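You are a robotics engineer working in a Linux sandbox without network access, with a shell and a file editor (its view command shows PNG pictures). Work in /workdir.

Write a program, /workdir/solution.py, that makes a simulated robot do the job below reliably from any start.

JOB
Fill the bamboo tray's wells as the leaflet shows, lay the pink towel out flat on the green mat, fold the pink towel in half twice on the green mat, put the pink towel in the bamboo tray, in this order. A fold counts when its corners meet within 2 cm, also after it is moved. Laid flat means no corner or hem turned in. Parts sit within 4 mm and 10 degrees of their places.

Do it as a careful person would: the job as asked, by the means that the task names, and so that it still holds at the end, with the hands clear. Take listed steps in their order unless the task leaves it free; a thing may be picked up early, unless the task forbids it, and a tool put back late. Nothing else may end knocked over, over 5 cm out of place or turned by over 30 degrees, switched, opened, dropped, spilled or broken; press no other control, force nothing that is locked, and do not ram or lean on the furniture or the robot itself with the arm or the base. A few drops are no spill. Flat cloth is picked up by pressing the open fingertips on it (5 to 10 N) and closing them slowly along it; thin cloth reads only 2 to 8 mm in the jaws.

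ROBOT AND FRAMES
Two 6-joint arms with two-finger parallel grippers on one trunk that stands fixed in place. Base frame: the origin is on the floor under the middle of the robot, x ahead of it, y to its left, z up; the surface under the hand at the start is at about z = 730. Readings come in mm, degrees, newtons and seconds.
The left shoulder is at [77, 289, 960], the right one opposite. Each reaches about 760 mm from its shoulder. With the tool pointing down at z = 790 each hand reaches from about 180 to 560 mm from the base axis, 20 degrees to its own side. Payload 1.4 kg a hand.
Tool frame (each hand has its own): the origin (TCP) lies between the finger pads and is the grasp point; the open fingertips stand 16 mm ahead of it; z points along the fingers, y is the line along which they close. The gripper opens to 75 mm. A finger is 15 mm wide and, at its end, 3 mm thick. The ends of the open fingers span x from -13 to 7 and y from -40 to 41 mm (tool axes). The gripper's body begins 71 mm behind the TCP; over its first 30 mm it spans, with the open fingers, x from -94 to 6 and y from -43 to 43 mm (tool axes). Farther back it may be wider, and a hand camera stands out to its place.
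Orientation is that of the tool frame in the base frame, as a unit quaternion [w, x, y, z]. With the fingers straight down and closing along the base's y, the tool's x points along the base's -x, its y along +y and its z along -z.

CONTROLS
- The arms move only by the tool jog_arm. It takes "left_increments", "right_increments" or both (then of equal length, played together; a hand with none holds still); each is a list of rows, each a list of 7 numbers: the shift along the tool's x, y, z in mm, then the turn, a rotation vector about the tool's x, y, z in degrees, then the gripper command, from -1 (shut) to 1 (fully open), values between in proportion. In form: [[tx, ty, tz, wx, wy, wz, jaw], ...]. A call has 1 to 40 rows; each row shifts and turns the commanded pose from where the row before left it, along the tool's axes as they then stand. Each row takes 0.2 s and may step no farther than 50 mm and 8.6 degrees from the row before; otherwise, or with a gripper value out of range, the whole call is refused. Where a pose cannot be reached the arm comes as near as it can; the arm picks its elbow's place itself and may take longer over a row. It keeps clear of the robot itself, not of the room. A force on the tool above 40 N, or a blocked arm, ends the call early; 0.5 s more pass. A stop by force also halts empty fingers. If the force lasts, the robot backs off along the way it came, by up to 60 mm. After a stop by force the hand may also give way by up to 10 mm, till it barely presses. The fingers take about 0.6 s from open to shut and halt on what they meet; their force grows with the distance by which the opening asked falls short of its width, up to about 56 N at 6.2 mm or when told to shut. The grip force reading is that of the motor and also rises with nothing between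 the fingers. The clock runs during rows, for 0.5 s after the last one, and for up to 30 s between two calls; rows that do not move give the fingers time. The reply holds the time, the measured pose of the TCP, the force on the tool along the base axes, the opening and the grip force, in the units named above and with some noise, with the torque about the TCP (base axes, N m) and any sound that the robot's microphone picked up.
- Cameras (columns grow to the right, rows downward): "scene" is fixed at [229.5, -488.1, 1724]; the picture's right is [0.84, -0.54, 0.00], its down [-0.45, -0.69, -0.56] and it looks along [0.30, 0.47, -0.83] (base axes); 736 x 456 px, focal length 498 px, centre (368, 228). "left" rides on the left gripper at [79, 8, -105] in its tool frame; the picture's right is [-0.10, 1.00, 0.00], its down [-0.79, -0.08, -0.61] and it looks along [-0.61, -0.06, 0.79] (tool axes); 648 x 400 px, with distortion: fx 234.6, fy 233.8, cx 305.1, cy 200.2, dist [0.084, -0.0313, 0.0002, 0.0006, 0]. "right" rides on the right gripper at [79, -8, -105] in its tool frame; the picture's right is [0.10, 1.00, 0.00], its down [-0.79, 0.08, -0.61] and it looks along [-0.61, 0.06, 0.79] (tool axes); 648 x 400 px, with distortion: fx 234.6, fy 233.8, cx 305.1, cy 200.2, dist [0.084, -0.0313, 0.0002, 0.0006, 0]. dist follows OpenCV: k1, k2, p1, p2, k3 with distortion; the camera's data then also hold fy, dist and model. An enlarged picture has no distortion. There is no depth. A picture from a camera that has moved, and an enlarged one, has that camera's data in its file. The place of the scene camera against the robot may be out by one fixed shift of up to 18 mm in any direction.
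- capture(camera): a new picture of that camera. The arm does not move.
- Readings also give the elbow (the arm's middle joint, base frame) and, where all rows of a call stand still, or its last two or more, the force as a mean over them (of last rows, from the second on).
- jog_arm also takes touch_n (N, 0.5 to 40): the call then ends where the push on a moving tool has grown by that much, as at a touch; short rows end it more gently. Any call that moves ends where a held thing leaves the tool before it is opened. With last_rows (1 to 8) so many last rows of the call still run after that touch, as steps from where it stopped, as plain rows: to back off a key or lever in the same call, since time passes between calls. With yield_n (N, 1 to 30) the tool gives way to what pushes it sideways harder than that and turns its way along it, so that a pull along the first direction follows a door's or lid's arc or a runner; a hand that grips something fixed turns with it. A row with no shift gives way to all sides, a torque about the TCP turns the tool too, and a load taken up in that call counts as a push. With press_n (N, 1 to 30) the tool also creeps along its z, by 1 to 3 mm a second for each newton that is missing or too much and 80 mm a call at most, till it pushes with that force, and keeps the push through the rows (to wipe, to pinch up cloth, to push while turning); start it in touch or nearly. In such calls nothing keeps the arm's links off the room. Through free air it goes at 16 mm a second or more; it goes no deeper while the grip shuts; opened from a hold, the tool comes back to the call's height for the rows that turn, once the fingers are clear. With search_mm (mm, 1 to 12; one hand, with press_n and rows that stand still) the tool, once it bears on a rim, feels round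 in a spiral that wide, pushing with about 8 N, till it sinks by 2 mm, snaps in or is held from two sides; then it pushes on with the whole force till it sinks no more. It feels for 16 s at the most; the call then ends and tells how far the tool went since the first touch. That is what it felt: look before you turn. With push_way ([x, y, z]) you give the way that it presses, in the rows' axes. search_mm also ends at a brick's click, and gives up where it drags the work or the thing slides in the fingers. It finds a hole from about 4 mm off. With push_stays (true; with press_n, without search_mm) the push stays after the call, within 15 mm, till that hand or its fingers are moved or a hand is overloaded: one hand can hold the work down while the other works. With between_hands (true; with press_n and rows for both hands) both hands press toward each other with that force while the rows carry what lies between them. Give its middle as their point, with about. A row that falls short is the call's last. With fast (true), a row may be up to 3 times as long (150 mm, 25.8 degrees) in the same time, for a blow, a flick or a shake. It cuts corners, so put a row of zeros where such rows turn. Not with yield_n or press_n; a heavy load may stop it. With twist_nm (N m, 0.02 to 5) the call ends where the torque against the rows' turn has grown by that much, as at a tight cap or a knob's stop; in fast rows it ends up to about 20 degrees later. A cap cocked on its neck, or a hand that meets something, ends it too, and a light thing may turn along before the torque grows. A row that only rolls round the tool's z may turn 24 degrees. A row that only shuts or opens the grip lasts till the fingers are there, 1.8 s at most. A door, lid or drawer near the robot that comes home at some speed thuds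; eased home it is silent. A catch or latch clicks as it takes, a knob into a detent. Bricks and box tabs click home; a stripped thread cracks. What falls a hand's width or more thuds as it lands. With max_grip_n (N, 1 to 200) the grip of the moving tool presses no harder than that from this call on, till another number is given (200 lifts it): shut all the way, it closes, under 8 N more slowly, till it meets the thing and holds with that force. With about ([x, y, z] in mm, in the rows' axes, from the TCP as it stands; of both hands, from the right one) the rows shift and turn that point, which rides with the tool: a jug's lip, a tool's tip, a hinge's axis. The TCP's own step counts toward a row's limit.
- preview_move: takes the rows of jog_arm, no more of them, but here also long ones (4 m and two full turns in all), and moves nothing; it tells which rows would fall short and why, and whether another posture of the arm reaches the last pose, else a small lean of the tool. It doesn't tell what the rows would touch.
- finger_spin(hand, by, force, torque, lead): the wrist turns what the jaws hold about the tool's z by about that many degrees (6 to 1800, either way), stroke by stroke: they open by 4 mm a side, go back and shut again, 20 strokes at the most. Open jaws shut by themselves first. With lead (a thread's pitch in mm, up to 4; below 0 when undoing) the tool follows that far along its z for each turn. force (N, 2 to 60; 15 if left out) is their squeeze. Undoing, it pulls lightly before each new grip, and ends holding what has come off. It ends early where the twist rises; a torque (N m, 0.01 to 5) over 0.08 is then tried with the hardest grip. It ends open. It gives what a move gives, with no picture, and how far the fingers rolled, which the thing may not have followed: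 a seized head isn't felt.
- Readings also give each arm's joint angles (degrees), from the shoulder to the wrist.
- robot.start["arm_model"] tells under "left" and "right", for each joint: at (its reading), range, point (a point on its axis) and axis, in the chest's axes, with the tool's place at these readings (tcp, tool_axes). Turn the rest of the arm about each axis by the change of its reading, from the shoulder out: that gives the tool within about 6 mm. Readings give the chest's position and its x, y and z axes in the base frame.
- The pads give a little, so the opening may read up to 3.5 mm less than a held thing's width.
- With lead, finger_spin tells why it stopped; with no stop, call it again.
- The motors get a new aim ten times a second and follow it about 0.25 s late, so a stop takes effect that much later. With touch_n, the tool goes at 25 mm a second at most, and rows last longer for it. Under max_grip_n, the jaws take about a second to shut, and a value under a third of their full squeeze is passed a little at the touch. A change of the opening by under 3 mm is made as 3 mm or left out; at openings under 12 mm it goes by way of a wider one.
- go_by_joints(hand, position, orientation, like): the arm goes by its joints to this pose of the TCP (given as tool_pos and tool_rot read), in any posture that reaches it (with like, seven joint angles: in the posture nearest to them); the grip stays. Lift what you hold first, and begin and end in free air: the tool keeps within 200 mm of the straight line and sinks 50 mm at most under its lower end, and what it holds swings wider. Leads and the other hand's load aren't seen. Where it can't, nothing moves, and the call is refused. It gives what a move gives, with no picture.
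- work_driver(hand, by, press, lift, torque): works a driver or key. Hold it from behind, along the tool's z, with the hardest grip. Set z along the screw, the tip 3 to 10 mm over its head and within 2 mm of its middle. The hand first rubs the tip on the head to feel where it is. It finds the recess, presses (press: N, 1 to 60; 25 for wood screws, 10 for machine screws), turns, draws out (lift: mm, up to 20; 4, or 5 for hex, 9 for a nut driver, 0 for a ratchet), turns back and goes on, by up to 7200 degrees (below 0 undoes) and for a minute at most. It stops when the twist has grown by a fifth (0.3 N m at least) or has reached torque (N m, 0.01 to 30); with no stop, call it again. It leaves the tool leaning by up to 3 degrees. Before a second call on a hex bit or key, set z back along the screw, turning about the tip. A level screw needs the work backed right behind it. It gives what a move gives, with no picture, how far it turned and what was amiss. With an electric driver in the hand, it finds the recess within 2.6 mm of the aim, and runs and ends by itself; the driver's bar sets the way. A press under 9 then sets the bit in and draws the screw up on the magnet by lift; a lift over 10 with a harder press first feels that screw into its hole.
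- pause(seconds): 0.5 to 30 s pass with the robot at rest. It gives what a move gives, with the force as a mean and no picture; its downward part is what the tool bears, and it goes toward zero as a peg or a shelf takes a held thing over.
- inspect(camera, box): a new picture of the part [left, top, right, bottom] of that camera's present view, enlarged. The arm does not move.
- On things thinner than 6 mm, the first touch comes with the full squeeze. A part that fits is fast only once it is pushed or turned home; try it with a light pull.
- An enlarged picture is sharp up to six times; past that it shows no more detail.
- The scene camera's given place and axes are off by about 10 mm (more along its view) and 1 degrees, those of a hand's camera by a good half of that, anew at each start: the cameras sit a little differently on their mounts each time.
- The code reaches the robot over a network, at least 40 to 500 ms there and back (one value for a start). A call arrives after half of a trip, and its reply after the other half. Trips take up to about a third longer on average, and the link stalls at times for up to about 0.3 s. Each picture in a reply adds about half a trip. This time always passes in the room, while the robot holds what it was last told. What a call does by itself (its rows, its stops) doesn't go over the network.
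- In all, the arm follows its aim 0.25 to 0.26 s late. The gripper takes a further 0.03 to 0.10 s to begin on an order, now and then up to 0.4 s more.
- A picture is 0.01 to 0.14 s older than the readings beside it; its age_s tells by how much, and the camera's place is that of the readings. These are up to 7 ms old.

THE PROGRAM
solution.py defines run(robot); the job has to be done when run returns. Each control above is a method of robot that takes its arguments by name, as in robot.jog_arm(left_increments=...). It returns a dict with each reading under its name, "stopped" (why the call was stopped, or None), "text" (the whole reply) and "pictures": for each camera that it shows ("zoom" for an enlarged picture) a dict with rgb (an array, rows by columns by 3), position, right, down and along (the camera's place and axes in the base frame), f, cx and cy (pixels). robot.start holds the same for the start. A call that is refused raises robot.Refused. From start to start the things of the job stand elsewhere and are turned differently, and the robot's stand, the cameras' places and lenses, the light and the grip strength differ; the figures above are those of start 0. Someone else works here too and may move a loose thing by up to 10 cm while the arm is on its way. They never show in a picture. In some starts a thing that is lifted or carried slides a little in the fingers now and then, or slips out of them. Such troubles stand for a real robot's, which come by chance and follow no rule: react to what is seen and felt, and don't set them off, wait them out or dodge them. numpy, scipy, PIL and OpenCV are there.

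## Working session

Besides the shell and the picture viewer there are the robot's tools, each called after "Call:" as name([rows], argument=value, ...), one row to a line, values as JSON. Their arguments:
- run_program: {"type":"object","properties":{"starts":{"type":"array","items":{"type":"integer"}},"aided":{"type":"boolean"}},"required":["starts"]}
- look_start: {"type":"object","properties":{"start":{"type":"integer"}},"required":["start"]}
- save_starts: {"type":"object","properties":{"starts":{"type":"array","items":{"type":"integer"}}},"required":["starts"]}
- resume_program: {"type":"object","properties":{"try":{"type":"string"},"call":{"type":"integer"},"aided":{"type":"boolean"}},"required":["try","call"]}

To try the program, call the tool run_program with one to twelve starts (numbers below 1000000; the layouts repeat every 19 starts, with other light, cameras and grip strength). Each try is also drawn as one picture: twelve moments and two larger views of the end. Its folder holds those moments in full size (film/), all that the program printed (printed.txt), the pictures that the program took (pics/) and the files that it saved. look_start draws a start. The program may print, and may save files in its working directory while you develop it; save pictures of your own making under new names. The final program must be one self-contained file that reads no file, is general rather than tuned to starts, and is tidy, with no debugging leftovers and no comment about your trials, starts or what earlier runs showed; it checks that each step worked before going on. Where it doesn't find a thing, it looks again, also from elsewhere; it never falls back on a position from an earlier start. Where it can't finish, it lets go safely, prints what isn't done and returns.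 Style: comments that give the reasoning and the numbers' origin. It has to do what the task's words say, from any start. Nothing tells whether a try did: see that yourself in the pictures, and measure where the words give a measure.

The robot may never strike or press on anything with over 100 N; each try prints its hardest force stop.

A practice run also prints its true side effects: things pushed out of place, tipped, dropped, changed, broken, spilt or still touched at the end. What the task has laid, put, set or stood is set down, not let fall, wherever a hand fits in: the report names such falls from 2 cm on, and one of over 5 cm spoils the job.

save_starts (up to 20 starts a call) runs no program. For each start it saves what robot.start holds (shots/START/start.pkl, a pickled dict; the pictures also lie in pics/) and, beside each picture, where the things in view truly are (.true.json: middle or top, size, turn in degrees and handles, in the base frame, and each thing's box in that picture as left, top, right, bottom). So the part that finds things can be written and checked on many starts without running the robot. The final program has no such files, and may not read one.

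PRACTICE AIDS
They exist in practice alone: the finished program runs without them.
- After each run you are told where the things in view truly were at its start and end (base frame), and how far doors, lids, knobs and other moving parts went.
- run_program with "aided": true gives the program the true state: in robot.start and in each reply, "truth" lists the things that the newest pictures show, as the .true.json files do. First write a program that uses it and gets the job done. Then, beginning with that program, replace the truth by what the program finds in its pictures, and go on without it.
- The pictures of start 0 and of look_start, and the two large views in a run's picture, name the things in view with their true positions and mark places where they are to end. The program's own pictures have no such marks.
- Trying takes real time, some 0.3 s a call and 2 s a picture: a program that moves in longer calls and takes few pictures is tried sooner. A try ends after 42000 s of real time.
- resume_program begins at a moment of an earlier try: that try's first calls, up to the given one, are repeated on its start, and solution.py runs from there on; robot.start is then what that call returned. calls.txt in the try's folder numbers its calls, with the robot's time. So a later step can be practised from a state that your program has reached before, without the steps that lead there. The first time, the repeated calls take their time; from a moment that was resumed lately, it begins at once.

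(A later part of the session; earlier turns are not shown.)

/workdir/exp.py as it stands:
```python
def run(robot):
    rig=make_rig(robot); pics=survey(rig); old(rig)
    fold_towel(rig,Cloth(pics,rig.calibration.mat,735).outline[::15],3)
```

```bash
cd /workdir && cat p3_move.py
```

```text
# ---------------------------------------------------------------------------------------------
# Moving. All poses here are true ones; the calibration turns them into the robot's own.
# ---------------------------------------------------------------------------------------------

# How far friction leaves each joint behind its command, measured on moves through free air.
LAG = vec(0.08, 0.28, 0.2, 0.42, 0.35, 0.42)
ROW_SECONDS, ROWS_A_CALL = 0.2, 40
FULL_OPENING = 75.0
PARTS_TOP = 816.0  # no part stands higher, in the tray or in its well
# The hand's bulk in tool axes, from the job's text: fingertips, the corners of the gripper's
# body with its rails, the camera, and the wrist's motors.
HAND_POINTS = np.array(
    [(x, y, 16) for x in (-13, 7) for y in (-12, 12)]
    + [(x, y, z) for x in (-94, 6) for y in (-55, 55) for z in (-71, -101)]
    + [(x, y, z) for x in (62, 102) for y in (-28, 28) for z in (-85, -128)]
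    + [(-44 + x, y, -180) for x, y in ((-70, 0), (70, 0), (0, -70), (0, 70))], float)


def eased(count):
    """`count` fractions up to 1 that speed up over the first two rows and slow down over the last
    three, so that the soft joints do not overshoot and what hangs in the hand does not swing."""
    k = np.arange(count)
    speed = np.minimum(1, np.minimum((k + 1) / 2.5, (count - k) / 3.5))
    return np.cumsum(speed) / speed.sum()


class Rig:
    """The robot, with what is known about it and the table."""

    def __init__(self, robot):
        self.robot = robot
        self.calibration = Calibration(robot.start)
        self.leaflet = None
        self.standing = [(0, 0, *TRAY_HALF)]  # where parts stand in the tray: u, v and half sizes
        self.joints, self.width, self.jaw, self.aim = {}, {}, {}, {}
        self._read(robot.start)
        for hand in HANDS:
            self.aim[hand] = self.joints[hand]
            self.jaw[hand] = min(self.width[hand] + 0.5, FULL_OPENING)

    def _read(self, reply):
        self.reply = reply
        for hand in HANDS:
            if hand + "_tool_pos" in reply:
                self.joints[hand] = inverse(hand, vec(*reply[hand + "_tool_pos"]),
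                                            from_quaternion(reply[hand + "_tool_rot"]))
                self.width[hand] = reply[hand + "_width"]

    def pose(self, hand):
        return forward(hand, self.joints[hand] + self.calibration.offsets(hand))

    def joints_for(self, hand, place, axes):
        return inverse(hand, place, axes) - self.calibration.offsets(hand)

    def room(self, hand, place, axes):
        """How freely the hand can take this pose: the least of its joints' room (degrees) and of
        half its distance (mm) from the things around. Below zero it can't."""
        points = place + HAND_POINTS @ axes.T
        # The beam that carries the arms ends 135 mm ahead of the base axis and below z = 900.
        gaps = [np.maximum(points[:, 0] - 150, points[:, 2] - 910).min(),
                points[4:, 2].min() - MAT_Z - 8]
        if self.leaflet is not None:
            # It leans back by about 25 degrees and is 265 mm high; 15 mm are kept from it.
            u, v, z = from_base(self.leaflet, points).T
            gaps.append(np.max([0.4 * (z - MAT_Z) - u, abs(v) - LEAFLET_HALF,
                                z - MAT_Z - 265], 0).min() - 15)
        u, v, z = from_base(self.calibration.tray, points[4:]).T
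        for at_u, at_v, half_u, half_v, top in [(0, 0, *TRAY_HALF, RACK_Z)] + [
                (*box, PARTS_TOP) for box in self.standing]:
            gaps.append(np.max([abs(u - at_u) - half_u, abs(v - at_v) - half_v, z - top], 0).min() - 6)
        return min(joint_room(self.joints_for(hand, place, axes)), min(gaps) / 2)

    def _rows(self, hand, joint_rows, openings):
        """jog_arm rows that lead the joints through these angles. Each joint is commanded ahead
        by its lag, to the side that it moves to. Also gives how far each joint last went one way."""
        before = self.joints[hand]
        lead, run = self.aim[hand] - before, np.zeros(6)
        place, axes = forward(hand, before + lead)
        rows = []
        for q, opening in zip(joint_rows, openings):
            step = q - before
            run = np.where(step * run < 0, 0, run) + step
            lead = lead + (LAG * np.sign(step) - lead) * (1 - np.exp(-abs(step) / 0.2))
            new_place, new_axes = forward(hand, q + lead)
            rows.append([*((new_place - place) @ axes), *turn_vector(axes.T @ new_axes),
                         2 * opening / FULL_OPENING - 1])
            before, place, axes = q, new_place, new_axes
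        self.aim[hand], self.jaw[hand] = before + lead, openings[-1]
        return [[round(float(number), 4) for number in row] for row in rows], run

    def play(self, joint_rows, openings=None, rest=0, **options):
        """Runs rows of joint angles for one hand or both, then `rest` still rows. `openings`
        gives a hand's opening in mm, as one number or one for each row. True if nothing stopped it."""
        rows, runs = {}, {}
        for hand, qs in joint_rows.items():
            opening = np.broadcast_to((openings or {}).get(hand, self.jaw[hand]), len(qs))
            rows[hand], runs[hand] = self._rows(hand, [*qs] + [qs[-1]] * rest,
                                                [*opening] + [opening[-1]] * rest)
        for first in range(0, len(qs) + rest, ROWS_A_CALL):
            self._read(self.robot.jog_arm(**{hand + "_increments": some[first:first + ROWS_A_CALL]
                                             for hand, some in rows.items()}, **options))
            if self.reply["stopped"]:
                break
        # The command itself is not reported. After a stop or a press it is where the hand is;
        # otherwise a joint that has been moving shows by how much the reckoning has drifted.
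        for hand, run in runs.items():
            lead, due = self.aim[hand] - self.joints[hand], LAG * np.sign(run)
            lead = np.where(abs(run) > 1, due + np.clip((lead - due) / 2, -LAG, LAG),
                            np.clip(lead, -1.5 * LAG, 1.5 * LAG))
            self.aim[hand] = self.joints[hand] + lead * (not self.reply["stopped"]
                                                         and "press_n" not in options)
        return not self.reply["stopped"]

    def move(self, paths, speed=150.0, openings=None, rest=0, **options):
        """Leads one hand or both in straight lines through lists of poses, equally many for each.
        `speed` is in mm a second; turning by a degree takes as long as going 5 mm."""
        keys = {hand: [self.pose(hand), *poses] for hand, poses in paths.items()}
        legs = np.max([[max(length(b[0] - a[0]), 5 * length(turn_vector(a[1].T @ b[1])), 1e-3)
                        for a, b in zip(poses, poses[1:])] for poses in keys.values()], 0)
        steady = legs.sum() / (speed * ROW_SECONDS)
        count = math.ceil(steady + min(2.2, 2 * steady))
        phases = np.interp(eased(count) * legs.sum(), np.r_[0, np.cumsum(legs)],
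                           range(len(legs) + 1))
        joint_rows = {hand: [] for hand in keys}
        for hand, poses in keys.items():
            for phase in phases:
                leg = min(int(phase), len(legs) - 1)
                (a, a_axes), (b, b_axes), part = poses[leg], poses[leg + 1], phase - leg
                q = self.joints_for(hand, a + part * (b - a),
                                    a_axes @ turn(part * turn_vector(a_axes.T @ b_axes)))
                if joint_room(q) < min(-3, joint_room(self.joints[hand]) - 1):
                    note("out of reach", hand, a + part * (b - a), q)  # DEV
                    raise Trouble(f"the way is out of the {hand} arm's reach")
                joint_rows[hand].append(q)
        return self.play(joint_rows, openings, rest, **options)

    def travel(self, goals, openings=None, rest=1):
        """Takes empty hands to poses by their joints, which always stays within reach, lifted
        where the arc between would dip below the lower of its ends."""
        goal = {hand: self.joints_for(hand, *pose) for hand, pose in goals.items()}
        count = 3
        while True:
            joint_rows, longest = {}, 0
            for hand, q in goal.items():
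                start = self.joints[hand]
                floor = min(forward(hand, start)[0][2], forward(hand, q)[0][2], 900)
                poses, joint_rows[hand] = [forward(hand, start)], []
                for part in eased(count):
                    row = start + part * (q - start)
                    place, axes = forward(hand, row)
                    if place[2] < floor - 1:
                        row = inverse(hand, at_height(place, floor), axes)
                    joint_rows[hand].append(row)
                    poses.append(forward(hand, row))
                longest = max([longest] + [max(length(b[0] - a[0]) / 44,
                                               length(turn_vector(a[1].T @ b[1])) / 6.8)
                                           for a, b in zip(poses, poses[1:])])
            if longest <= 1:  # rows stay short of jog_arm's limits, with the lead added
                break
            count += 1
        if not self.play(joint_rows, openings, rest):
            raise Trouble("an arm was stopped on its way: " + self.reply["stopped"])

    def settle(self, goals, within=1.0, tries=4):
        """Corrects until the readings put the fingertips within so many mm of their goals."""
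        for _ in range(tries):
            off = {hand: [pose] for hand, pose in goals.items()
                   if length(self.pose(hand)[0] - pose[0]) > within}
            if not off:
                return
            self.move(off, speed=60)

    def shift(self, offsets, speed=100.0, **options):
        """Moves hands by offsets, without turning them."""
        return self.move({hand: [(self.pose(hand)[0] + offset, self.pose(hand)[1])]
                          for hand, offset in offsets.items()}, speed, **options)

    def grip(self, openings, **options):
        """Only opens or shuts: each hand goes through its openings (mm), one a row."""
        openings = {hand: np.atleast_1d(some) for hand, some in openings.items()}
        return self.play({hand: [self.joints[hand]] * len(some) for hand, some in openings.items()},
                         openings, **options)

    def snap(self, hand, box=None):
        """A picture from a hand's camera; with `box`, that part of it enlarged."""
        if box is None:
            data = self.robot.capture(camera=hand)["pictures"][hand]
        else:
            data = self.robot.inspect(camera=hand, box=[int(b) for b in box])["pictures"]["zoom"]
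        return self.calibration.take(data, hand)

    def look(self, hand):
        """A whole picture with the hand itself blacked out, placed by the edges it shows."""
        picture = self.snap(hand)
        picture.rgb[picture.hand_mask(self.width[hand])] = 0
        self.calibration.loosen_tray()
        picture.fitted = self.calibration.observe(picture)
        keep("look", picture)  # DEV
        return picture

    def close_up(self, picture, points, margin):
        """An enlarged picture of the points, from where the whole `picture` was just taken."""
        pixels = picture.project(np.asarray(points))
        low = np.clip(pixels.min(0) - margin, 0, picture.size - 40)
        high = np.clip(pixels.max(0) + margin, low + 40, picture.size)
        close = self.snap(picture.hand, [*low, *high])
        keep("close", close)  # DEV
        return close


# ---------------------------------------------------------------------------------------------
# The first look round
# ---------------------------------------------------------------------------------------------

SIDE = {"left": 1, "right": -1}
TIPS_BOX = (195, 110, 415, 246)  # holds both open fingertips wherever the camera sits on its mount
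# Views for the left hand, mirrored for the right: place, heading, pitch and roll. They are high
# above the table, on its near half, and differ in every joint so that the offsets show.
SURVEY_VIEWS = (((260, 210, 1000), 0, 8, 0), ((330, 330, 990), -50, 10, 12),
                ((300, 170, 960), 35, 5, -12), ((370, 260, 930), -10, 12, 0))
SPARE_VIEWS = (((300, 480, 1000), -20, 12, 0), ((380, 180, 1020), 60, 15, 0))


def mirrored(hand, place, heading, pitch, roll):
    s = SIDE[hand]
    return vec(*place) * (1, s, 1), attitude(s * heading, pitch, s * roll)


def rest_pose(hand):
    """Above the near edge of the table on the hand's own side, out of the other's way."""
    return mirrored(hand, (250, 400, 980), 10, 5, 0)


def fit_best(calibration, part, spread, guesses, pictures, outline):
    """Fits the pictures from each guess of the mat's or the tray's pose. Gives, best first, how
    many points of that outline fitted and the calibration that goes with it."""
    before, fits = (calibration.state, calibration.cov), []
    for guess in guesses:
        calibration.state, calibration.cov = before[0].copy(), before[1].copy()
        calibration.forget(part, spread, guess)
        fitted = calibration.observe(*pictures)
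        fits.append((fitted[outline], calibration.state, calibration.cov))
    calibration.state, calibration.cov = before
    note("fits", guesses, [int(fit[0]) for fit in fits])  # DEV
    return sorted(fits, key=lambda fit: -fit[0])


def adopt(calibration, fit, pictures):
    calibration.state, calibration.cov = fit[1:]
    for picture in pictures:
        calibration.observe(picture)


def fit_mat(rig, pictures):
    """Finds the mat and fits it to the pictures. Uncalibrated views disagree by centimetres, so
    besides the best placement the best one square to the robot is tried, for either hand's views."""
    guesses = [find_mat(pictures, range(-20, 21, 2)), find_mat(pictures, [0])]
    guesses += [find_mat([p for p in pictures if p.hand == hand], [0]) for hand in HANDS]
    guesses = [guess for k, guess in enumerate(guesses)
               if all(length((guess - other) * (1, 1, 6)) > 30 for other in guesses[:k])]
    best = fit_best(rig.calibration, Calibration.MAT, (25, 25, 3), guesses, pictures, 0)[0]
    found = best[0] > 35 * len(pictures)  # a true fit has 60 points a picture or more
    if found:
        adopt(rig.calibration, best, pictures)
    return found


def fit_tray(rig, pictures):
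    """Finds the tray anew and fits it to the pictures. The end with the wells is the one at which
    clearly more of their rims fit."""
    pose = find_tray(pictures)
    if pose is None:
        return False
    best, other = fit_best(rig.calibration, Calibration.TRAY, (15, 15, 4),
                           [pose, pose - 180 * Z], pictures, 2)
    found = best[0] > 30 + 1.5 * other[0]
    if found:
        adopt(rig.calibration, best, pictures)
    return found


def refit_tray(rig, pictures):
    """Fits a tray that has been shifted. Its wells may be filled by now, so the end that has them
    is taken to point about as it did."""
    pose = find_tray(pictures)
    if pose is not None:
        pose[2] = rig.calibration.tray[2] + wrap(pose[2] - rig.calibration.tray[2], 180)
        best, = fit_best(rig.calibration, Calibration.TRAY, (15, 15, 4), [pose], pictures, 1)
        if best[0] > 30 * len(pictures):
            adopt(rig.calibration, best, pictures)


def survey(rig):
    """Calibrates both hands and finds the mat, the tray and the leaflet. Gives the pictures."""
    calibration = rig.calibration
    pictures, tip_views, uncalibrated = [], {hand: [] for hand in HANDS}, set(HANDS)
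    for number, view in enumerate(SURVEY_VIEWS + SPARE_VIEWS, 1):
        rig.travel({hand: mirrored(hand, *view) for hand in HANDS},
                   {hand: FULL_OPENING for hand in HANDS}, rest=2)
        for hand in HANDS:
            pictures.append(rig.snap(hand))
            if hand in uncalibrated:
                tip_views[hand].append(rig.snap(hand, TIPS_BOX))
        if number < len(SURVEY_VIEWS):
            continue
        for hand in sorted(uncalibrated):
            tips = find_fingertips(tip_views[hand])
            if tips is not None and calibration.fit_fingertips(tip_views[hand][-1], tips):
                uncalibrated.remove(hand)
        for picture in pictures:
            calibration.pose(picture)
            if picture.hand not in uncalibrated:
                picture.rgb[picture.hand_mask(FULL_OPENING)] = 0
        if not uncalibrated and fit_mat(rig, pictures) and fit_tray(rig, pictures):
            rig.leaflet = find_leaflet(pictures)
            for picture in pictures: keep("survey", picture)  # DEV
            return pictures
    raise Trouble("the fingertips, the mat or the tray could not be made out")


def other(hand):
    return HANDS[hand == "left"]


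def look_over(rig, points, earlier=(), hands=HANDS):
    """Takes an empty hand to where its camera sees the most of the points, as steeply as it can
    and from another side than the earlier pictures did, and gives the picture."""
    middle, options = points.mean(0), []
    for hand in hands:
        radial = bearing(middle - ARM_BASE[hand])
        mount, mount_axes = rig.calibration.camera_in_tool(hand)
        for swing, back, height in itertools.product((0, -35, 35, -70, 70), (30, 110, 190, 270),
                                                     (380, 310)):
            eye = at_height(middle, MAT_Z + height) - back * toward(radial + swing)
            # The picture is clear of the fingers from the tool's axis to 38 degrees ahead of it.
            axes = attitude(radial + swing, math.degrees(math.atan2(back, height)) - 19)
            pose = eye - axes @ mount, axes
            if rig.room(hand, *pose) < 3:
                continue
            local = (points - eye) @ axes @ mount_axes
            across, down = local[:, 0] / local[:, 2], local[:, 1] / local[:, 2]
            seen = (abs(across) < 1.1) & (down > -0.76) & (down < np.where(abs(across) < 0.15, 0.3, -0.15))
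            fresh = min([length(eye - picture.place) for picture in earlier] + [220]) / 220
            options.append((seen.mean() + 0.6 * fresh - back / 1000 - abs(swing) / 700
                            - length(pose[0] - rig.pose(hand)[0]) / 4000, hand, pose))
    if not options:
        raise Trouble("no camera can be brought over the place to be looked at")
    _, hand, pose = max(options, key=lambda option: option[0])
    rig.travel({hand: pose, other(hand): rest_pose(other(hand))}, {hand: FULL_OPENING}, rest=2)
    return rig.look(hand)
```

```bash
cd /workdir && cat exphead.py devhead.py build.py; cat lg last; cat cv.py
```

```text
def corners(): return truth('pink towel','own_corners')
def tw(tag):
    if not _D['truth']: return
    C=corners(); note('TOWEL',tag,C.round().astype(int).tolist(),truth('pink towel','lies_open'),'top',truth('pink towel','top_z'),'sides',[int(length(C[i]-C[(i+1)%4])) for i in range(4)],[int(length(C[i]-C[i+2])) for i in range(2)])
def shot(rig,tag,P=None,rad=330):
    scene(rig,tag,corners().mean(0) if P is None else P,rad); tw(tag)
def gauge(rig): return at_height(rig.calibration.mat,0)-at_height(truth('green mat','top'),0)
def own(rig,hand,tag): keep(tag,rig.snap(hand,(145,50,465,250)))
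def park(rig,h): rig.travel({h:mirrored(h,(330,300,1230),0,45,0)})
NAMES=['base coat bottle','colour coat bottle','gloss coat bottle','nail oil bottle','sanding block']
USE_TRUTH=[False]
def dev_in_tray(rig,name):
    """true place of a thing, carried over to the calibration's frame by way of the tray"""
    T=truth('bamboo tray'); tp=vec(T[0],T[1],float(truth('bamboo tray','yaw')))
    for t in _D['truth']:
        if t['name']=='bamboo tray' and 'centre' in t: tp[2]=t['yaw']
    return to_base(rig.calibration.tray,from_base(tp,truth(name)))
def dev_spots(rig,spots,first=0):
    if not _D['truth'] or any(truth(n) is None for n in NAMES): return spots
    tr=[dev_in_tray(rig,n)-37*Z for n in NAMES[first:first+len(spots)]]
    note('SPOTERR',[((f-t)[:2].round().astype(int).tolist(),round(float(s),2)) for (f,s),t in zip(spots,tr)])
    return [(at_height(t,ground_at(rig.calibration.tray,t)),1) for t in tr] if USE_TRUTH[0] else spots
def dev_held(rig,held,tag,number=None,look=False):
    f=held.foot(); s=''; t=''
    if number is not None: s=(f-well_of(rig.calibration,number))@turn(Z*rig.calibration.tray[2])
    if look and _D['truth']:
        n=NAMES[PARTS.index(held.part)]
        t=('true centre-model',(dev_in_tray(rig,n)-37*Z-f)@rig.pose(held.hand)[1],'tilt',truth(n,'tilt'))
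    note('HELD',tag,'w',rig.width[held.hand],held.foot_in_tool if tag=='gripped' else s,'F',rig.reply.get(held.hand+'_ft_force'),*t)
def variant(**d):
    L=open('/workdir/queue.txt').read().strip().split('\n'); open('/workdir/queue.txt','w').write('\n'.join(L[1:]))
    v=eval('dict('+L[0]+')'); note('VAR',v); d.update(v); return type('V',(),d)
def old(rig): rig.calibration.empty_wells=set(range(5)); rig.standing=[(0,0,*TRAY_HALF)]
def quad(tag,ref=0,order=(0,3,2,1),way=Y):
    """corners from bottom to top: (along way, across, height)"""
    C=corners(); s=np.cross(way,Z); P=C[:,:2]; mx=max(length(P[i]-P[j]) for i in range(4) for j in range(4))
    note('Q',tag,*[(int(round((C[k]-C[ref])@way)),int(round((C[k]-C[ref])@s)),int(C[k][2]-730)) for k in order],'max',int(round(mx)),'ref',C[ref][:2].round())
def dev_quad(tag,way):
    if not _D['truth']: return
    C=corners(); o=np.argsort(C[:,2]); s=np.cross(way,Z); P=C[:,:2]; mx=max(length(P[i]-P[j]) for i in range(4) for j in range(4))
    note('Q',tag,*[(int(round((C[k]-C[o[0]])@way)),int(round((C[k]-C[o[0]])@s)),int(C[k][2]-730)) for k in o],'max',int(round(mx)))
def dev_pinch(rig,hand,tag,p):
    s=''
    if _D['truth'] and tag!='above':
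        C=corners()+gauge(rig); t=tip_of(rig,hand); k=np.argmin(length(C-t)); A=rig.pose(hand)[1]; h=unit(at_height(-A[:,0],0)); s=f'corner{k} '+str(vec((C[k]-t)@h,(C[k]-t)@np.cross(Z,h),C[k][2]-730).round())
    if tag!='above': note('PINCH',hand,tag,tip_of(rig,hand)-p,'w',rig.width[hand],s)
    if tag=='shut': own(rig,hand,'shut')
def dev_sheet(rig,done,cloth,sh):
    note('SHEET',done,'area',int(cloth.area/1000),'L',sh.lengths.round(),'W',sh.widths.round(),'gaps',sh.gaps.ravel().round(),'wav',round(float(sh.waviness),1),'mid',sh.middle[:2].round(),'dir',round(bearing(sh.along)))
    if not _D['truth']: return
    tw('seen'); C=corners()
    if done==1:
        for k in np.argsort(C[:,2])[:4]:
            j=min((j for j in range(4) if j!=k),key=lambda j:length(C[j]-C[k]))
            if (C[j][2],j)>(C[k][2],k): note('F1',round(float((C[j]-C[k])@sh.along)),round(float((C[j]-C[k])@sh.across)))
    if done>=2: dev_quad('seen',sh.along)
import pickle as _pk, time as _time, os as _os, traceback as _tb, copy as _copy
import numpy as _np
_np.set_printoptions(suppress=True, linewidth=200, precision=1)
_LOG=open('log.txt','w'); _KEPT=[]; _STATES={}; _D={'n':0,'t':0,'truth':None,'rig':None,'t0':_time.time()}
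def note(*a):
    _LOG.write(f"#{_D['n']} {_D['t']:.0f}s "+' '.join(str(round(x,1)) if isinstance(x,float) else str(x) for x in a)+'\n'); _LOG.flush()
def keep(tag,picture,**extra):
    d={k:v for k,v in picture.__dict__.items() if k!='rgb'}
    d.update(extra); d.update(tag=tag,n=_D['n'],truth=_D['truth'],rgb=picture.rgb.round().astype('uint8'))
    import cv2
    d['rgb']=cv2.imencode('.png',d['rgb'])[1]
    if _D['rig'] is not None: d['state']=_D['rig'].calibration.state.copy()
    _KEPT.append(d)
def truth(name,key='centre'):
    for t in _D['truth'] or []:
        if t['name']==name and key in t: return _np.array(t[key])
class Proxy:
    def __init__(s,robot): s._r=robot; s.start=robot.start; s.Refused=robot.Refused; _D['truth']=robot.start.get('truth')
    def __getattr__(s,name):
        f=getattr(s._r,name)
        def call(**k):
            if _D['rig'] is not None:
                _STATES[_D['n']]=_copy.deepcopy({a:b for a,b in _D['rig'].__dict__.items() if a not in('robot','reply','calibration')}|{'cal':_D['rig'].calibration.__dict__})
            _D['n']+=1; r=f(**k); _D['t']=r.get('t',_D['t'])
            if r.get('truth'):
                old={(t['name'],'centre' in t):t for t in _D['truth'] or []}; old.update({(t['name'],'centre' in t):t for t in r['truth']}); _D['truth']=list(old.values())
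            if name not in('capture','inspect'):
                extra=[l[:170] for l in r['text'].split('\n') if not l.startswith(('left_','right_','chest','t:','right joints','left joints'))]
                hs=[h for h in('left','right') if h+'_increments' in k]
                note('  jog',len(k.get(hs[0]+'_increments')) if hs else name,{a:b for a,b in k.items() if 'incr' not in a} or '',*[f"{h[0]} {r[h+'_tool_pos']} F{r[h+'_ft_force']} w{r[h+'_width']} g{r[h+'_gripper_force']}" for h in hs],extra or '')
            return r
        return call
def scene(rig,tag='scene',P=None,rad=300):
    if P is None: d=rig.robot.capture(camera='scene')['pictures']['scene']; rig.scene0={k:v for k,v in d.items() if k!='rgb'}
    else:
        c=rig.scene0; dd=_np.array(P,float)-c['position']; z=dd@c['along']; u=c['cx']+c['f']*(dd@c['right'])/z; v=c['cy']+c['f']*(dd@c['down'])/z; r=c['f']*rad/z
        u=min(max(u,20),716); v=min(max(v,20),436)
        d=rig.robot.inspect(camera='scene',box=[int(x) for x in(max(0,u-r),max(0,v-r*.62),min(736,u+r),min(456,v+r*.62))])['pictures']['zoom']
    keep(tag,Picture(d))
def make_rig(robot,resume=None):
    robot=Proxy(robot)
    if resume is None:
        rig=Rig(robot); rig.scene0={k:v for k,v in robot.start['pictures']['scene'].items() if k!='rgb'}
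    else:
        st=_pk.load(open(f'/workdir/runs/{resume[0]}/states.pkl','rb'))[resume[1]]
        rig=Rig.__new__(Rig); rig.calibration=Calibration.__new__(Calibration); rig.calibration.__dict__.update(st.pop('cal')); rig.__dict__.update(st); rig.robot=robot; _D['n']=resume[1]
        rig._read(robot.start); rig.aim=dict(rig.joints)
    _D['rig']=rig; return rig
def finish():
    if _D['rig'] is not None: _STATES[_D['n']]=_copy.deepcopy({a:b for a,b in _D['rig'].__dict__.items() if a not in('robot','reply','calibration')}|{'cal':_D['rig'].calibration.__dict__})
    note('real time',_time.time()-_D['t0']); _pk.dump(_KEPT,open('kept.pkl','wb')); _pk.dump(_STATES,open('states.pkl','wb'))
import sys,glob,re
mode=sys.argv[1] if len(sys.argv)>1 else 'dev'
parts=sorted(glob.glob('p[1-8]_*.py'))
body=''.join(open(p).read() for p in parts)
if mode=='final':
    src=open('p0_doc.py').read()+body+open('p9_run.py').read()
    src=''.join(l for l in src.splitlines(True) if not l.rstrip().endswith('# DEV'))
else:
    src=open('devhead.py').read()+body+open('exphead.py').read()+open('p9_run.py' if mode=='dev' else mode).read()
    src+='''
_run=run
def run(robot):
    try: _run(robot)
    except Exception as e: note(_tb.format_exc()); print('EXC',repr(e)[:200])
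    finally: finish()
'''
open('solution.py','w').write(src); compile(src,'solution.py','exec')
open('lib.py','w').write('def note(*a):\n    if VERBOSE[0]: print(*a)\nVERBOSE=[0]\ndef keep(*a,**k): pass\n'+body)
#!/bin/bash
# lg run [pattern] : log without noise
f=$(ls -d /workdir/runs/*$1 | tail -1); grep -v -e ' observe ' -e ' fits ' $f/log.txt | grep -E "${2:-.}" | cut -c1-${3:-200}
#!/bin/bash
# last n regex [width]: logs of the last n runs
for f in $(ls -d /workdir/runs/* | tail -$1); do echo "== $(basename $f)"; grep -v -e ' observe ' -e ' fits ' $f/log.txt | grep -E "$2" | cut -c1-${3:-200}; done
"""cloth views: cv.py runs [cols] [scale]"""
from kv import *
from lib import *
ims=[]
for r in sys.argv[1].split(','):
    K=kept(r)
    for i,p in enumerate(K):
        if p.tag!='cloth': continue
        mid=(p.outline.max(0)+p.outline.min(0))/2; pl=Plan(mid[:2]-(210,270),mid[:2]+(210,270),1); im=pl.view(p,735)
        if K[i-2].tag=='look':
            o=pl.view(K[i-2],735); m=im.max(-1)<6; im[m]=o[m]
        im=u8(im); px=lambda q:np.int32((q[...,:2]-pl.low)[...,::-1])
        cv2.polylines(im,[px(p.outline)],True,(255,255,0))
        for t in p.tips: cv2.line(im,px(t[0]),px(t[0]+20*t[1]),(0,0,255),2)
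        C=tr(p,'pink towel','own_corners')
        im=u8(im[::-1,::-1]); f=lambda q:(np.array([540,420])-px(q)).tolist()
        if C is not None:
            C=C+at_height(p.state[36:39],0)-at_height(tr(p,'green mat','top'),0)
            for k,q in enumerate(C): cv2.circle(im,f(q),3,(255,0,0),-1); cv2.putText(im,str(k),f(q),0,.7,(255,255,255),2)
        sc=float(sys.argv[3]) if len(sys.argv)>3 else .7
        ims.append(label(cv2.resize(im,None,fx=sc,fy=sc,interpolation=cv2.INTER_AREA),f'{r.split("start")[-1]} #{p.n} {p.area/1000:.0f}'))
save('b',mont(ims,int(sys.argv[2]) if len(sys.argv)>2 else 4))
```

```bash
cd /workdir && cat p4_parts.py
```

```text
# ---------------------------------------------------------------------------------------------
# Seeing the parts. They are known by their bodies' colours, since glare can bleach their tops.
# ---------------------------------------------------------------------------------------------

def is_milky(rgb):
    red, blue, light = chroma(rgb)
    return ramp(red, -0.12, -0.05) * ramp(abs(blue + 0.08), 0.26, 0.16) * ramp(
        red, 0.28, 0.2) * ramp(light, 45, 70)


def is_red(rgb):
    red, blue, _ = chroma(rgb)
    return ramp(red, 0.6, 0.85) * ramp(blue, -0.55, -0.35)


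def is_blue(rgb):
    red, blue, light = chroma(rgb)
    return ramp(red, 0.0, -0.1) * ramp(blue, 0.12, 0.22) * ramp(light, 30, 50)


def is_yellow(rgb):
    red, blue, _ = chroma(rgb)
    return ramp(red, 0.58, 0.45) * ramp(blue, -0.8, -1.05)


def is_mauve(rgb):
    """Purple to pink, as the bamboo's glow makes the block's sides."""
    red, blue, light = chroma(rgb)
    return ramp(red, -0.02, 0.05) * ramp(blue, 0.0, 0.08) * ramp(light, 25, 40)


def is_purple(rgb):
    red, blue, _ = chroma(rgb)
    return is_mauve(rgb) * ramp(blue, 0.1, 0.17) * ramp(blue - 0.45 * red, 0.0, 0.07)


# In the leaflet's order, which is also that of the wells. `levels` are (height above the foot,
# radius) of slices that have the part's colour, and `width` is that of its top. It is gripped at
# the height `hold` with the force `grip`: a bottle by its cap, the fingertips ending 6 mm or more
# above its shoulder, and the block low and firmly, so that a push on its foot cannot tilt it.
Part = collections.namedtuple("Part", "name colour levels width hold grip square")
PARTS = (Part("base coat", is_milky, ((74, 5), (58, 5), (43, 7)), 16, 64, 25, False),
         Part("colour coat", is_red, ((23, 11),), 16, 64, 25, False),
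         Part("gloss coat", is_blue, ((25, 11),), 16, 64, 25, False),
         Part("nail oil", is_yellow, ((16, 11),), 16, 64, 25, False),
         Part("sanding block", is_mauve, ((68, 10), (10, 11)), 25, 54, 33, True))
PART_HEIGHT, SHOULDER_HEIGHT, BLOCK_HALF = 74.0, 39.3, 12.2


def ground_at(tray, point):
    """The height of what a part would stand on here: the mat, the tray's floor or a well's."""
    u, v, _ = from_base(tray, point)
    if abs(u) > TRAY_HALF[0] or abs(v) > TRAY_HALF[1]:
        return MAT_Z
    return WELL_FLOOR_Z if v > RACK_FROM_V else TRAY_FLOOR_Z


def spot_part(calibration, pictures, part, around, radius):
    """Roughly where the part's foot is, within `radius` of a place, and how well that fits, up to
    1: its colour in all of its slices, and not in a ring around the first of them."""
    plan = Plan(around[:2] - radius - 30, around[:2] + radius + 30, 2)
    offsets = np.hypot(*np.mgrid[-12:13, -12:13]) * plan.cell

    def mean_in(shape, layer):
        return cv2.filter2D(np.float32(layer), -1, np.float32(shape / shape.sum()))

    total, views = 0, 0
    for picture in pictures:
        slices = [(plan.view(picture, TRAY_FLOOR_Z + height), offsets <= size)
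                  for height, size in part.levels]
        seen = np.min([mean_in(disc, view.max(-1) > 0) for view, disc in slices], 0)
        seen *= length(plan.xy - picture.place[:2]) < 1.3 * (picture.place[2] - MAT_Z)
        score = np.min([mean_in(disc, part.colour(view)) for view, disc in slices], 0)
        if part.colour is is_milky:
            # Glaring wood is milky too, but has no spot that outshines three quarters of what is
            # 12 mm around it. The nail oil's white cap has one, over a yellow body.
            shine = mean_in(offsets <= 4, np.log(slices[0][0][..., 2] + 6))
            beside = [np.roll(shine, np.int32(6.5 * toward(a)[:2]), (0, 1)) for a in range(0, 360, 45)]
            score *= ramp(shine - np.sort(beside, 0)[5], 0.05, 0.6)
            score -= 3 * mean_in(offsets <= 13, is_yellow(plan.view(picture, TRAY_FLOOR_Z + 16)))
        else:
            if part.square:  # unlike the towel it is clearly purple on top
                score *= ramp(mean_in(slices[0][1], is_purple(slices[0][0])), 0, 0.4)
            score -= mean_in(abs(offsets - 20) < 2, part.colour(slices[0][0]))
        total, views = total + seen * score, views + seen
    u, v, _ = from_base(calibration.mat, plan.points(0)).transpose(2, 0, 1)
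    score = (total / (views + 0.2) * in_box(u, v, MAT_HALF[0] - 20, MAT_HALF[1] - 20)
             * (length(plan.xy - around[:2]) <= radius))
    cell = np.unravel_index(score.argmax(), score.shape)
    foot = at_height(plan.xy[cell], 0)
    return at_height(foot, ground_at(calibration.tray, foot)), score[cell]


def fit_top(picture, part, guess, reach, yaws=(0,)):
    """The middle and turn of a part's top in an enlarged picture, within `reach` of a guess at the
    right height, and its outline's contrast: 0.5 or more for a true top. The outline goes where
    the colour steps across each of its eight pieces and not along them; the root of each step is
    taken so that no single strong edge can win."""
    best = (guess, yaws[0], 0.0)
    for step, span in ((0.8, reach), (0.15, 0.9)):
        plan = Plan(best[0][:2] - span - 24, best[0][:2] + span + 24, step / 2)
        view = plan.view(picture, guess[2])
        view[~picture.holds(picture.project(plan.points(guess[2])))] = np.nan
        view = cv2.GaussianBlur(view, (0, 0), max(0.25 / plan.cell, 1.2))
        view = np.log(view + 25)  # steps count alike in light and in shadow
        shifts = np.arange(-span, span + 0.01, step)
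        middles = best[0][:2] + np.stack(np.meshgrid(shifts, shifts), -1).reshape(-1, 1, 2)

        def steps(rim, way):
            cells = [((middles + (rim + side * step * way)[:, :2] - plan.low) / plan.cell)
                     .astype(np.float32) for side in (0.75, -0.75)]
            outer, inner = (cv2.remap(view, c[..., 1], c[..., 0], cv2.INTER_LINEAR) for c in cells)
            return np.nan_to_num(outer - inner).reshape(-1, 8, 5, 3)

        best = (*best[:2], -1.0)
        radii = np.arange(*(11.7, 12.6) if part.square else (5.6, 8.3), max(step / 2, 0.2))
        for yaw, radius in itertools.product(yaws, radii):
            if part.square:
                out = np.repeat([toward(yaw + 90 * k) for k in range(4)], 10, 0)
                rim = radius * out + np.cross(Z, out) * np.tile(np.linspace(-10, 10, 10), 4)[:, None]
            else:
                out = np.array([toward(angle) for angle in range(0, 360, 9)])
                rim = radius * out
            across, along = length(steps(rim, out).mean(2)), length(steps(rim, np.cross(Z, out)))
            score = np.sqrt(np.maximum(across - along.mean(2), 0)).mean(1)
            if score.max() > best[2]:
                best = (at_height(middles[score.argmax(), 0], guess[2]), yaw, score.max())
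        if step > 0.5:
            contrast = best[2]
            yaws = best[1] + np.arange(-3, 3.1, 0.5) if part.square else yaws
    return best[0], best[1], contrast


def part_edges(part):
    """Points and tangents, five to a piece, of the level edges that a hand's camera sees on a part
    in its jaws; the foot is the origin and x points to the camera. The first set tells best where
    the part is along the pads, the second how far it has slid."""
    if part.square:  # the near edge of its foot; the far edge of its top
        return [straight((x, -8, z), (x, 8, z), -X, 0.79)
                for x, z in ((BLOCK_HALF, 0), (-BLOCK_HALF, PART_HEIGHT))]
    # The rim of the glass foot and the cap's lower end; with them, the white ring on its top.
    low = np.vstack([np.roll(circle(z * Z, radius, count), seen // 2, 0)[:seen]
                     for z, radius, count, seen in ((0.2, 13.8, 76, 30), (39.3, 8, 38, 15))])
    return low, np.vstack([low, circle(PART_HEIGHT * Z, 6.9, 30)])


def edge_contrast(picture, part, points, tangents):
    """For each piece of five points, the root of how much more the colour changes across it than
    along it, in 1.2 mm. For the block only purple counts, as the rack's edges run beside its own."""
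    per_mm = picture.focal[0] / 160  # a held part is about 160 mm from the camera
    view = cv2.GaussianBlur(picture.rgb, (0, 0), 0.3 * per_mm)
    view = np.dstack([ramp(chroma(view)[1], -0.1, 0.4)] * 3) if part.square else np.log(view + 25)
    pixels = picture.project(points)
    way = unit(picture.project(points + tangents) - pixels)
    right, down = (cv2.remap(cv2.Sobel(view, -1, *order) * per_mm * 1.2 / 8,
                             *np.float32(pixels).transpose(2, 0, 1), cv2.INTER_LINEAR)
                   for order in ((1, 0), (0, 1)))
    across, along = ((right * a + down * b).reshape(len(points), -1, 5, 3)
                     for a, b in ((way[..., 1:], -way[..., :1]), (way[..., :1], way[..., 1:])))
    return np.sqrt(np.maximum(length(across.mean(2)) - length(along).mean(2), 0))


def well_of(calibration, number):
    return to_base(calibration.tray, (WELL_U[number], WELL_V, WELL_FLOOR_Z))


def shows_tray(picture):
    return picture.fitted[1:].sum() >= 25


def view_tray(rig, earlier=()):
    """A picture of the tray from above. If the tray isn't where it was, it is found anew."""
    calibration = rig.calibration
    for _ in range(3):
        corners = to_base(calibration.tray, [(u, v, PARTS_TOP) for u in (-110, 0, 110)
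                                             for v in (-150, 0, 165)])
        pictures = [look_over(rig, corners, earlier)]
        if shows_tray(pictures[0]):
            return pictures[0]
        pictures.append(look_over(rig, corners, [*earlier, *pictures]))
        refit_tray(rig, pictures)
    raise Trouble("the tray cannot be made out")


def find_parts(rig, seated, views):
    """The feet of all five parts; those in `seated` are in their wells. At least so many views
    are taken, and more until every other part has been seen."""
    calibration, pictures = rig.calibration, []
    for _ in range(4):
        pictures.append(view_tray(rig, pictures))
        spots = [(well_of(calibration, number), 1) if number in seated
                 else spot_part(calibration, pictures, part, at_height(calibration.tray, 0), 260)
                 for number, part in enumerate(PARTS)]
        spots = dev_spots(rig, spots)  # DEV
        if len(pictures) >= views and min(s for _, s in spots) > (0.3 if len(pictures) == 1 else 0.2):
            feet = [foot for foot, _ in spots]
            rig.standing = [(*from_base(calibration.tray, foot)[:2], 18, 18) for foot in feet]
            return feet
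    raise Trouble("not all of the parts can be seen standing")


# ---------------------------------------------------------------------------------------------
# Filling the wells
# ---------------------------------------------------------------------------------------------

PADS = vec(-3, 0, 0)  # the middle of the pads, which goes on a part's axis
CARRY_GAP = 17  # under a carried part: room for it to slide, yet too little for a fall
# Outer corners of a finger (x, thickness, z in tool axes), which widens like a wedge from its end.
FINGER_POINTS = np.array([(x, thick, z) for z, back, thick in ((16, -13, 3), (8, -20, 5.5), (0, -28, 8), (-20, -46, 14))
                          for x in (back, back / 2, 0, 7)], float)


def part_pose(part, foot, axes):
    return foot + part.hold * Z - axes @ PADS, axes


def finger_gap(pose, opening, cylinders):
    """The least distance between the fingers and upright cylinders (foot, radius, height)."""
    finger = FINGER_POINTS + Y * opening / 2
    points = pose[0] + np.vstack([finger, finger * (1, -1, 1)]) @ pose[1].T
    return min(np.maximum(length((points - foot)[:, :2]) - radius, points[:, 2] - foot[2] - height).min()
               for foot, radius, height in cylinders)


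def plan_grasp(rig, number, feet, yaw):
    """The hand, its axes at the part, and its turn on the way to the well. The part stays upright,
    so one pitch has to reach both places; and it is turned no more than it must be."""
    part, foot, well = PARTS[number], feet[number], well_of(rig.calibration, number)
    others = [(feet[k], radius, height) for k in range(len(PARTS)) if k != number
              for radius, height in ((17 if PARTS[k].square else 9, PART_HEIGHT), (15, SHOULDER_HEIGHT))]
    square_up = wrap(rig.calibration.tray[2] - yaw, 90) if part.square else 0
    options = []
    for hand in HANDS:
        radial = bearing(well - ARM_BASE[hand])
        for heading, pitch, spin in itertools.product(
                yaw + np.arange(0, 360, 90 if part.square else 15), range(-20, 41, 5),
                (0, 90, -90) if part.square else (0, 40, -40)):
            cost = (abs(pitch - 5) + abs(wrap(heading - radial)) / 6 + 2 * abs(spin)
                    + length(well - ARM_BASE[hand]) / 10)
            options.append((cost, hand, heading, pitch, spin + square_up))
    for _, hand, heading, pitch, spin in sorted(options):
        axes = attitude(heading, pitch)
        ends = [(foot, axes, part.width + 26), (well, turn(Z * spin) @ axes, part.width + 9)]
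        if all(rig.room(hand, *part_pose(part, point + up * Z, held)) > 2
               and finger_gap(part_pose(part, point, held), opening, others) > 1.5
               for point, held, opening in ends for up in (0, 119 - part.hold)):
            return hand, axes, spin
    raise Trouble(f"no hand can take the {part.name} to its well")


def way_to_well(tray, start, number, others):
    """Places for a carried part's foot up to the front of its well. It goes round the others
    just above the tray's floor, and over them only if it must."""
    gate = to_base(tray, (WELL_U[number], WELL_V - 48, 0))
    others = np.array(others) * (1, 1, 0)
    nodes = np.vstack([start * (1, 1, 0), gate] + [circle(foot, 48, 8)[:, 0] for foot in others])
    legs = nodes[None] - nodes[:, None]
    costs = length(legs) + 1e-3
    for foot in others:
        along = np.clip(((foot - nodes[:, None]) * legs).sum(-1) / costs**2, 0, 1)
        costs[length(nodes[:, None] + along[..., None] * legs - foot) < 41] = np.inf
    _, before = csgraph.dijkstra(costs, indices=1, return_predecessors=True)
    if before[0] < 0:
        return [at_height(point, PARTS_TOP + CARRY_GAP) for point in (start, to_base(tray, (WELL_U[number], WELL_V, 0)))]
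    node, way = 0, [nodes[0]]
    while node != 1:
        way += [*np.linspace(nodes[node], nodes[before[node]], 2 + int(costs[node, before[node]] / 15))[1:]]
        node = before[node]
    u, v, _ = from_base(tray, way).T
    from_walls = np.min([TRAY_HALF[0] - abs(u), v + TRAY_HALF[1], RACK_FROM_V - v], 0)
    return [at_height(point, RACK_Z + CARRY_GAP - (RACK_Z - TRAY_FLOOR_Z) * ramp(gap, 26, 46))
            for point, gap in zip(way, from_walls)]


def sight_part(rig, hand, part, foot):
    """Looks at a part close before the open hand, and gives its foot and its turn; None if it or
    the tray has been moved away, or if it doesn't stand upright."""
    picture = rig.look(hand)
    rough, score = spot_part(rig.calibration, [picture], part, foot, 30)
    note("sight", part.name, rough - foot, score, picture.fitted)  # DEV
    rough, score = dev_spots(rig, [(rough, score)], PARTS.index(part))[0]  # DEV
    if score < 0.15 or not shows_tray(picture):
        return None
    top = rough + PART_HEIGHT * Z
    close = rig.close_up(picture, circle(top, 36, 8)[:, 0], 0)
    top, yaw, contrast = fit_top(close, part, top, 12, rig.calibration.tray[2]
                                 + np.arange(-45, 45, 5 if part.square else 90))
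    note("top", top - rough, yaw, contrast)  # DEV
    return (top - PART_HEIGHT * Z, yaw) if contrast > 0.42 else None


def press_down(rig, hand, force, openings, **options):
    """Lets the hand creep straight down till it presses with that force, a row for each opening."""
    down = [round(float(k), 3) for k in -rig.pose(hand)[1][2]]
    return rig.grip({hand: openings}, press_n=force, push_way=down, **options)


HELD_BOX = (205, 80, 405, 275)  # holds all of a gripped part


class Held:
    """A part that a hand has just gripped where it stood; the pads have centred and squared it."""

    def __init__(self, rig, hand, part, foot):
        self.rig, self.hand, self.part = rig, hand, part
        place, axes = rig.pose(hand)
        self.foot_in_tool = (foot - place) @ axes * (1, 0, 1)
        self.heading = bearing(axes[:, 1]) - 90
        self.pitch = math.degrees(math.atan2(-axes[2, 0], -axes[2, 2]))
        # A bottle's faint edges tell its place about as well as the look before the grip did.
        self.edges = part_edges(part)
        self.follow(self.snap(), self.edges[0], X, (-7, 7), 1 if part.square else 0.5)

    def snap(self):
        picture = self.rig.snap(self.hand, HELD_BOX)
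        keep("held", picture)  # DEV
        return picture

    def follow(self, picture, edges, way, limits, trust=1.0, least=0.0):
        """Finds how far the part's edges lie off along a way (in the axes of part_edges) and takes
        that into account, unless it is less than `least`."""
        place, axes = picture.tool
        near = unit(at_height(axes[:, 0], 0))
        upright = np.stack([near, np.cross(Z, near), Z], 1)
        offsets = np.arange(*limits, 0.25)
        shifts = (offsets[:, None, None] * way + np.array([-Y, 0 * Y, Y])).reshape(-1, 1, 3)
        points = place + axes @ self.foot_in_tool + (shifts + edges[:, 0]) @ upright.T
        score = edge_contrast(picture, self.part, points, edges[:, 1] @ upright.T).mean(1)
        score = score.reshape(-1, 3).max(1)
        offset = offsets[np.argmax(score - 0.004 * abs(offsets))]
        note("follow", way, offset, score.max())  # DEV
        if score.max() > 0.3 and abs(offset) >= least:
            self.foot_in_tool = self.foot_in_tool + trust * offset * (upright @ way) @ axes

    def check(self):
        """Follows what has happened to the lifted part: it may slide, and the soft block may also
        tilt, which moves its foot along the pads. False if the part has slipped out."""
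        if self.is_there():
            picture = self.snap()
            self.follow(picture, self.edges[1], -Z, (-6, 22), least=4.5)
            if self.part.square:
                self.follow(picture, self.edges[0], X, (-12, 12))
        return self.is_there()

    def foot(self):
        place, axes = self.rig.pose(self.hand)
        return place + axes @ self.foot_in_tool

    def pose(self, foot, heading):
        axes = attitude(heading, self.pitch)
        return foot - axes @ self.foot_in_tool, axes

    def is_there(self):
        give = 11 if self.part.square else 3.5  # foam reads thinner the harder it is held
        return -give < self.rig.width[self.hand] - self.part.width < 3


def take_part(rig, number, feet):
    """Grips a part by its top. Gives it as Held, with the heading that it needs at its well; None
    if it was not where it had been seen."""
    part, calibration = PARTS[number], rig.calibration
    yaw = calibration.tray[2]
    for _ in range(3):
        planned, planned_yaw = feet[number], yaw
        hand, axes, spin = plan_grasp(rig, number, feet, yaw)
        note("plan", part.name, hand, bearing(-axes[:, 0]), math.degrees(math.asin(-axes[2, 0])), spin)  # DEV
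        rig.travel({hand: part_pose(part, planned + (114 - part.hold) * Z, axes), other(hand): rest_pose(other(hand))},
                   {hand: part.width + 26}, rest=2)
        seen = sight_part(rig, hand, part, planned)
        if seen is None:
            return None
        feet[number], yaw = seen[0], seen[1] if part.square else yaw
        if length(feet[number] - planned) < 10 and abs(yaw - planned_yaw) < 8:
            break
    else:
        return None
    axes, in_tray = turn(Z * (yaw - planned_yaw)) @ axes, from_base(calibration.tray, feet[number])
    if not rig.move({hand: [part_pose(part, feet[number] + up * Z, axes) for up in (96 - part.hold, 0)]}, 70, rest=1):
        return None
    # A finger that met the cap first would tip the bottle, so the hand is centred once more.
    picture = rig.look(hand)
    feet[number] = to_base(calibration.tray, in_tray)
    note("centre", picture.fitted, (rig.pose(hand)[0] - part_pose(part, feet[number], axes)[0]) @ axes)  # DEV
    rig.settle({hand: part_pose(part, feet[number], axes)}, within=1.5, tries=2)
    rig.grip({hand: [part.width + 8, 0]}, rest=1, max_grip_n=part.grip)
    held = Held(rig, hand, part, feet[number])
    dev_held(rig, held, "gripped", look=True)  # DEV
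    return (held, held.heading + spin) if held.is_there() else None


def lower_part(rig, held, number, heading, along):
    """Brings the foot down to the mouth of its well, `along` mm off in the pads' direction. Coming
    down in steps takes out what friction has left, on the side where it will stay."""
    def above(height):
        return held.pose(at_height(well_of(rig.calibration, number), RACK_Z + height)
                         + along * toward(heading), heading)

    for height in (10, 7, 4.5, 3, 2):
        rig.move({held.hand: [above(height)]}, 30, rest=1)
        if height == 7:
            rig.look(held.hand)
        if height < 5 and length((rig.pose(held.hand)[0] - above(0)[0])[:2]) < 0.9:
            break
    rig.move({held.hand: [above(-3)]}, 30, rest=1)


def sink_part(rig, held, number, heading):
    """Lowers the held part into its well, aiming by pictures of the rack. True once it is in.
    A bottle has 1.5 mm all round and its rounded foot finds the way from 1 mm more; the pads centre
    it between them but not along them, so if it lands on the rim it is tried a step farther along.
    The block has only 1 mm and a sharp edge, but is held firmly enough to feel its way in."""
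    hand, square = held.hand, held.part.square

    def depth():
        return RACK_Z - held.foot()[2]

    for along in (0, 0, -2.3, 2.3) if square else (0, -2.3, 2.3, -4.6, 4.6, 0):
        above = at_height(well_of(rig.calibration, number), RACK_Z + CARRY_GAP)
        rig.move({hand: [held.pose(above, heading)]}, 80, rest=2)
        if not shows_tray(rig.look(hand)) or not held.check():
            return False
        dev_held(rig, held, "hover", number, look=True)  # DEV
        heading += wrap(rig.calibration.tray[2] - heading, 90) * square
        lower_part(rig, held, number, heading, along)
        before = -math.inf
        while before + 3 < depth() < RACK_Z - WELL_FLOOR_Z - 2:
            before = depth()
            press_down(rig, hand, 3, [0] * 10)
            dev_held(rig, held, f"pressed {along}", number)  # DEV
        if square and depth() < 8:
            press_down(rig, hand, 3, [0] * 6, search_mm=5)
            rig.calibration.loosen_tray(6)
            dev_held(rig, held, f"pressed search", number)  # DEV
        if depth() >= 12:
            return held.is_there()
        rig.calibration.loosen_tray(2)
        rig.shift({hand: (depth() + 8) * Z}, 40)
    return False


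def leave_part(rig, hand, part):
    """Opens by 4 mm a side, which keeps the fingers off the next well's part, and rises clear."""
    rig.grip({hand: max(rig.width[hand], part.width + 8)}, rest=1)
    place, axes = rig.pose(hand)
    above = at_height(place, max(place[2], PARTS_TOP + 42))
    rig.move({hand: [(above, axes)]}, 100)
    rig.grip({hand: 55}, rest=1)


def seat_part(rig, number, feet):
    """One try at taking a part to its well; it ends with the hands empty and above the parts.
    True if the part is then seen standing in its well."""
    taken = take_part(rig, number, feet)
    sunk = False
    if taken is not None:
        held, heading = taken
        start, hand = feet[number], held.hand
        way = way_to_well(rig.calibration.tray, start, number, feet[:number] + feet[number + 1:])
        stages = list(zip(way, np.linspace(held.heading, heading, len(way))))
        rig.move({hand: [held.pose(*stages[0])]}, 50, rest=1)
        if held.check():
            rig.move({hand: [held.pose(*stage) for stage in stages]}, 110)
        sunk = held.is_there() and sink_part(rig, held, number, heading)
        if not sunk and held.is_there():  # back to where it stood, to be gripped afresh
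            rig.move({hand: [held.pose(*stage) for stage in stages[::-1]]}, 80, rest=1)
            if held.check():
                rig.move({hand: [held.pose(start + 3 * Z, held.heading)]}, 40)
                press_down(rig, hand, 3, [0] * 8)
    for low in [hand for hand in HANDS if rig.pose(hand)[0][2] < PARTS_TOP + 35]:
        leave_part(rig, low, PARTS[number])
    if not sunk:
        return False
    rig.calibration.empty_wells.discard(number)
    picture = rig.look(hand)
    top = well_of(rig.calibration, number) + PART_HEIGHT * Z
    seen, _, contrast = fit_top(rig.close_up(picture, circle(top, 25, 8)[:, 0], 0), PARTS[number],
                                top, 7, [rig.calibration.tray[2]])
    note("seated?", seen - top, contrast)  # DEV
    return contrast > 0.4 and length(seen - top) < 5


def fill_wells(rig):
    seated = set()
    for number, part in enumerate(PARTS):
        for attempt in range(5):
            # In a single view glare may pass for the white base coat, and parts may hide others.
            if seat_part(rig, number, find_parts(rig, seated, 1 if number and not attempt else 2)):
                seated.add(number)
                break
            rig.calibration.empty_wells.add(number)
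        else:
            raise Trouble(f"the {part.name} does not go into its well")
```

```bash
cd /workdir && python build.py exp.py && echo built
```

```text
built
```

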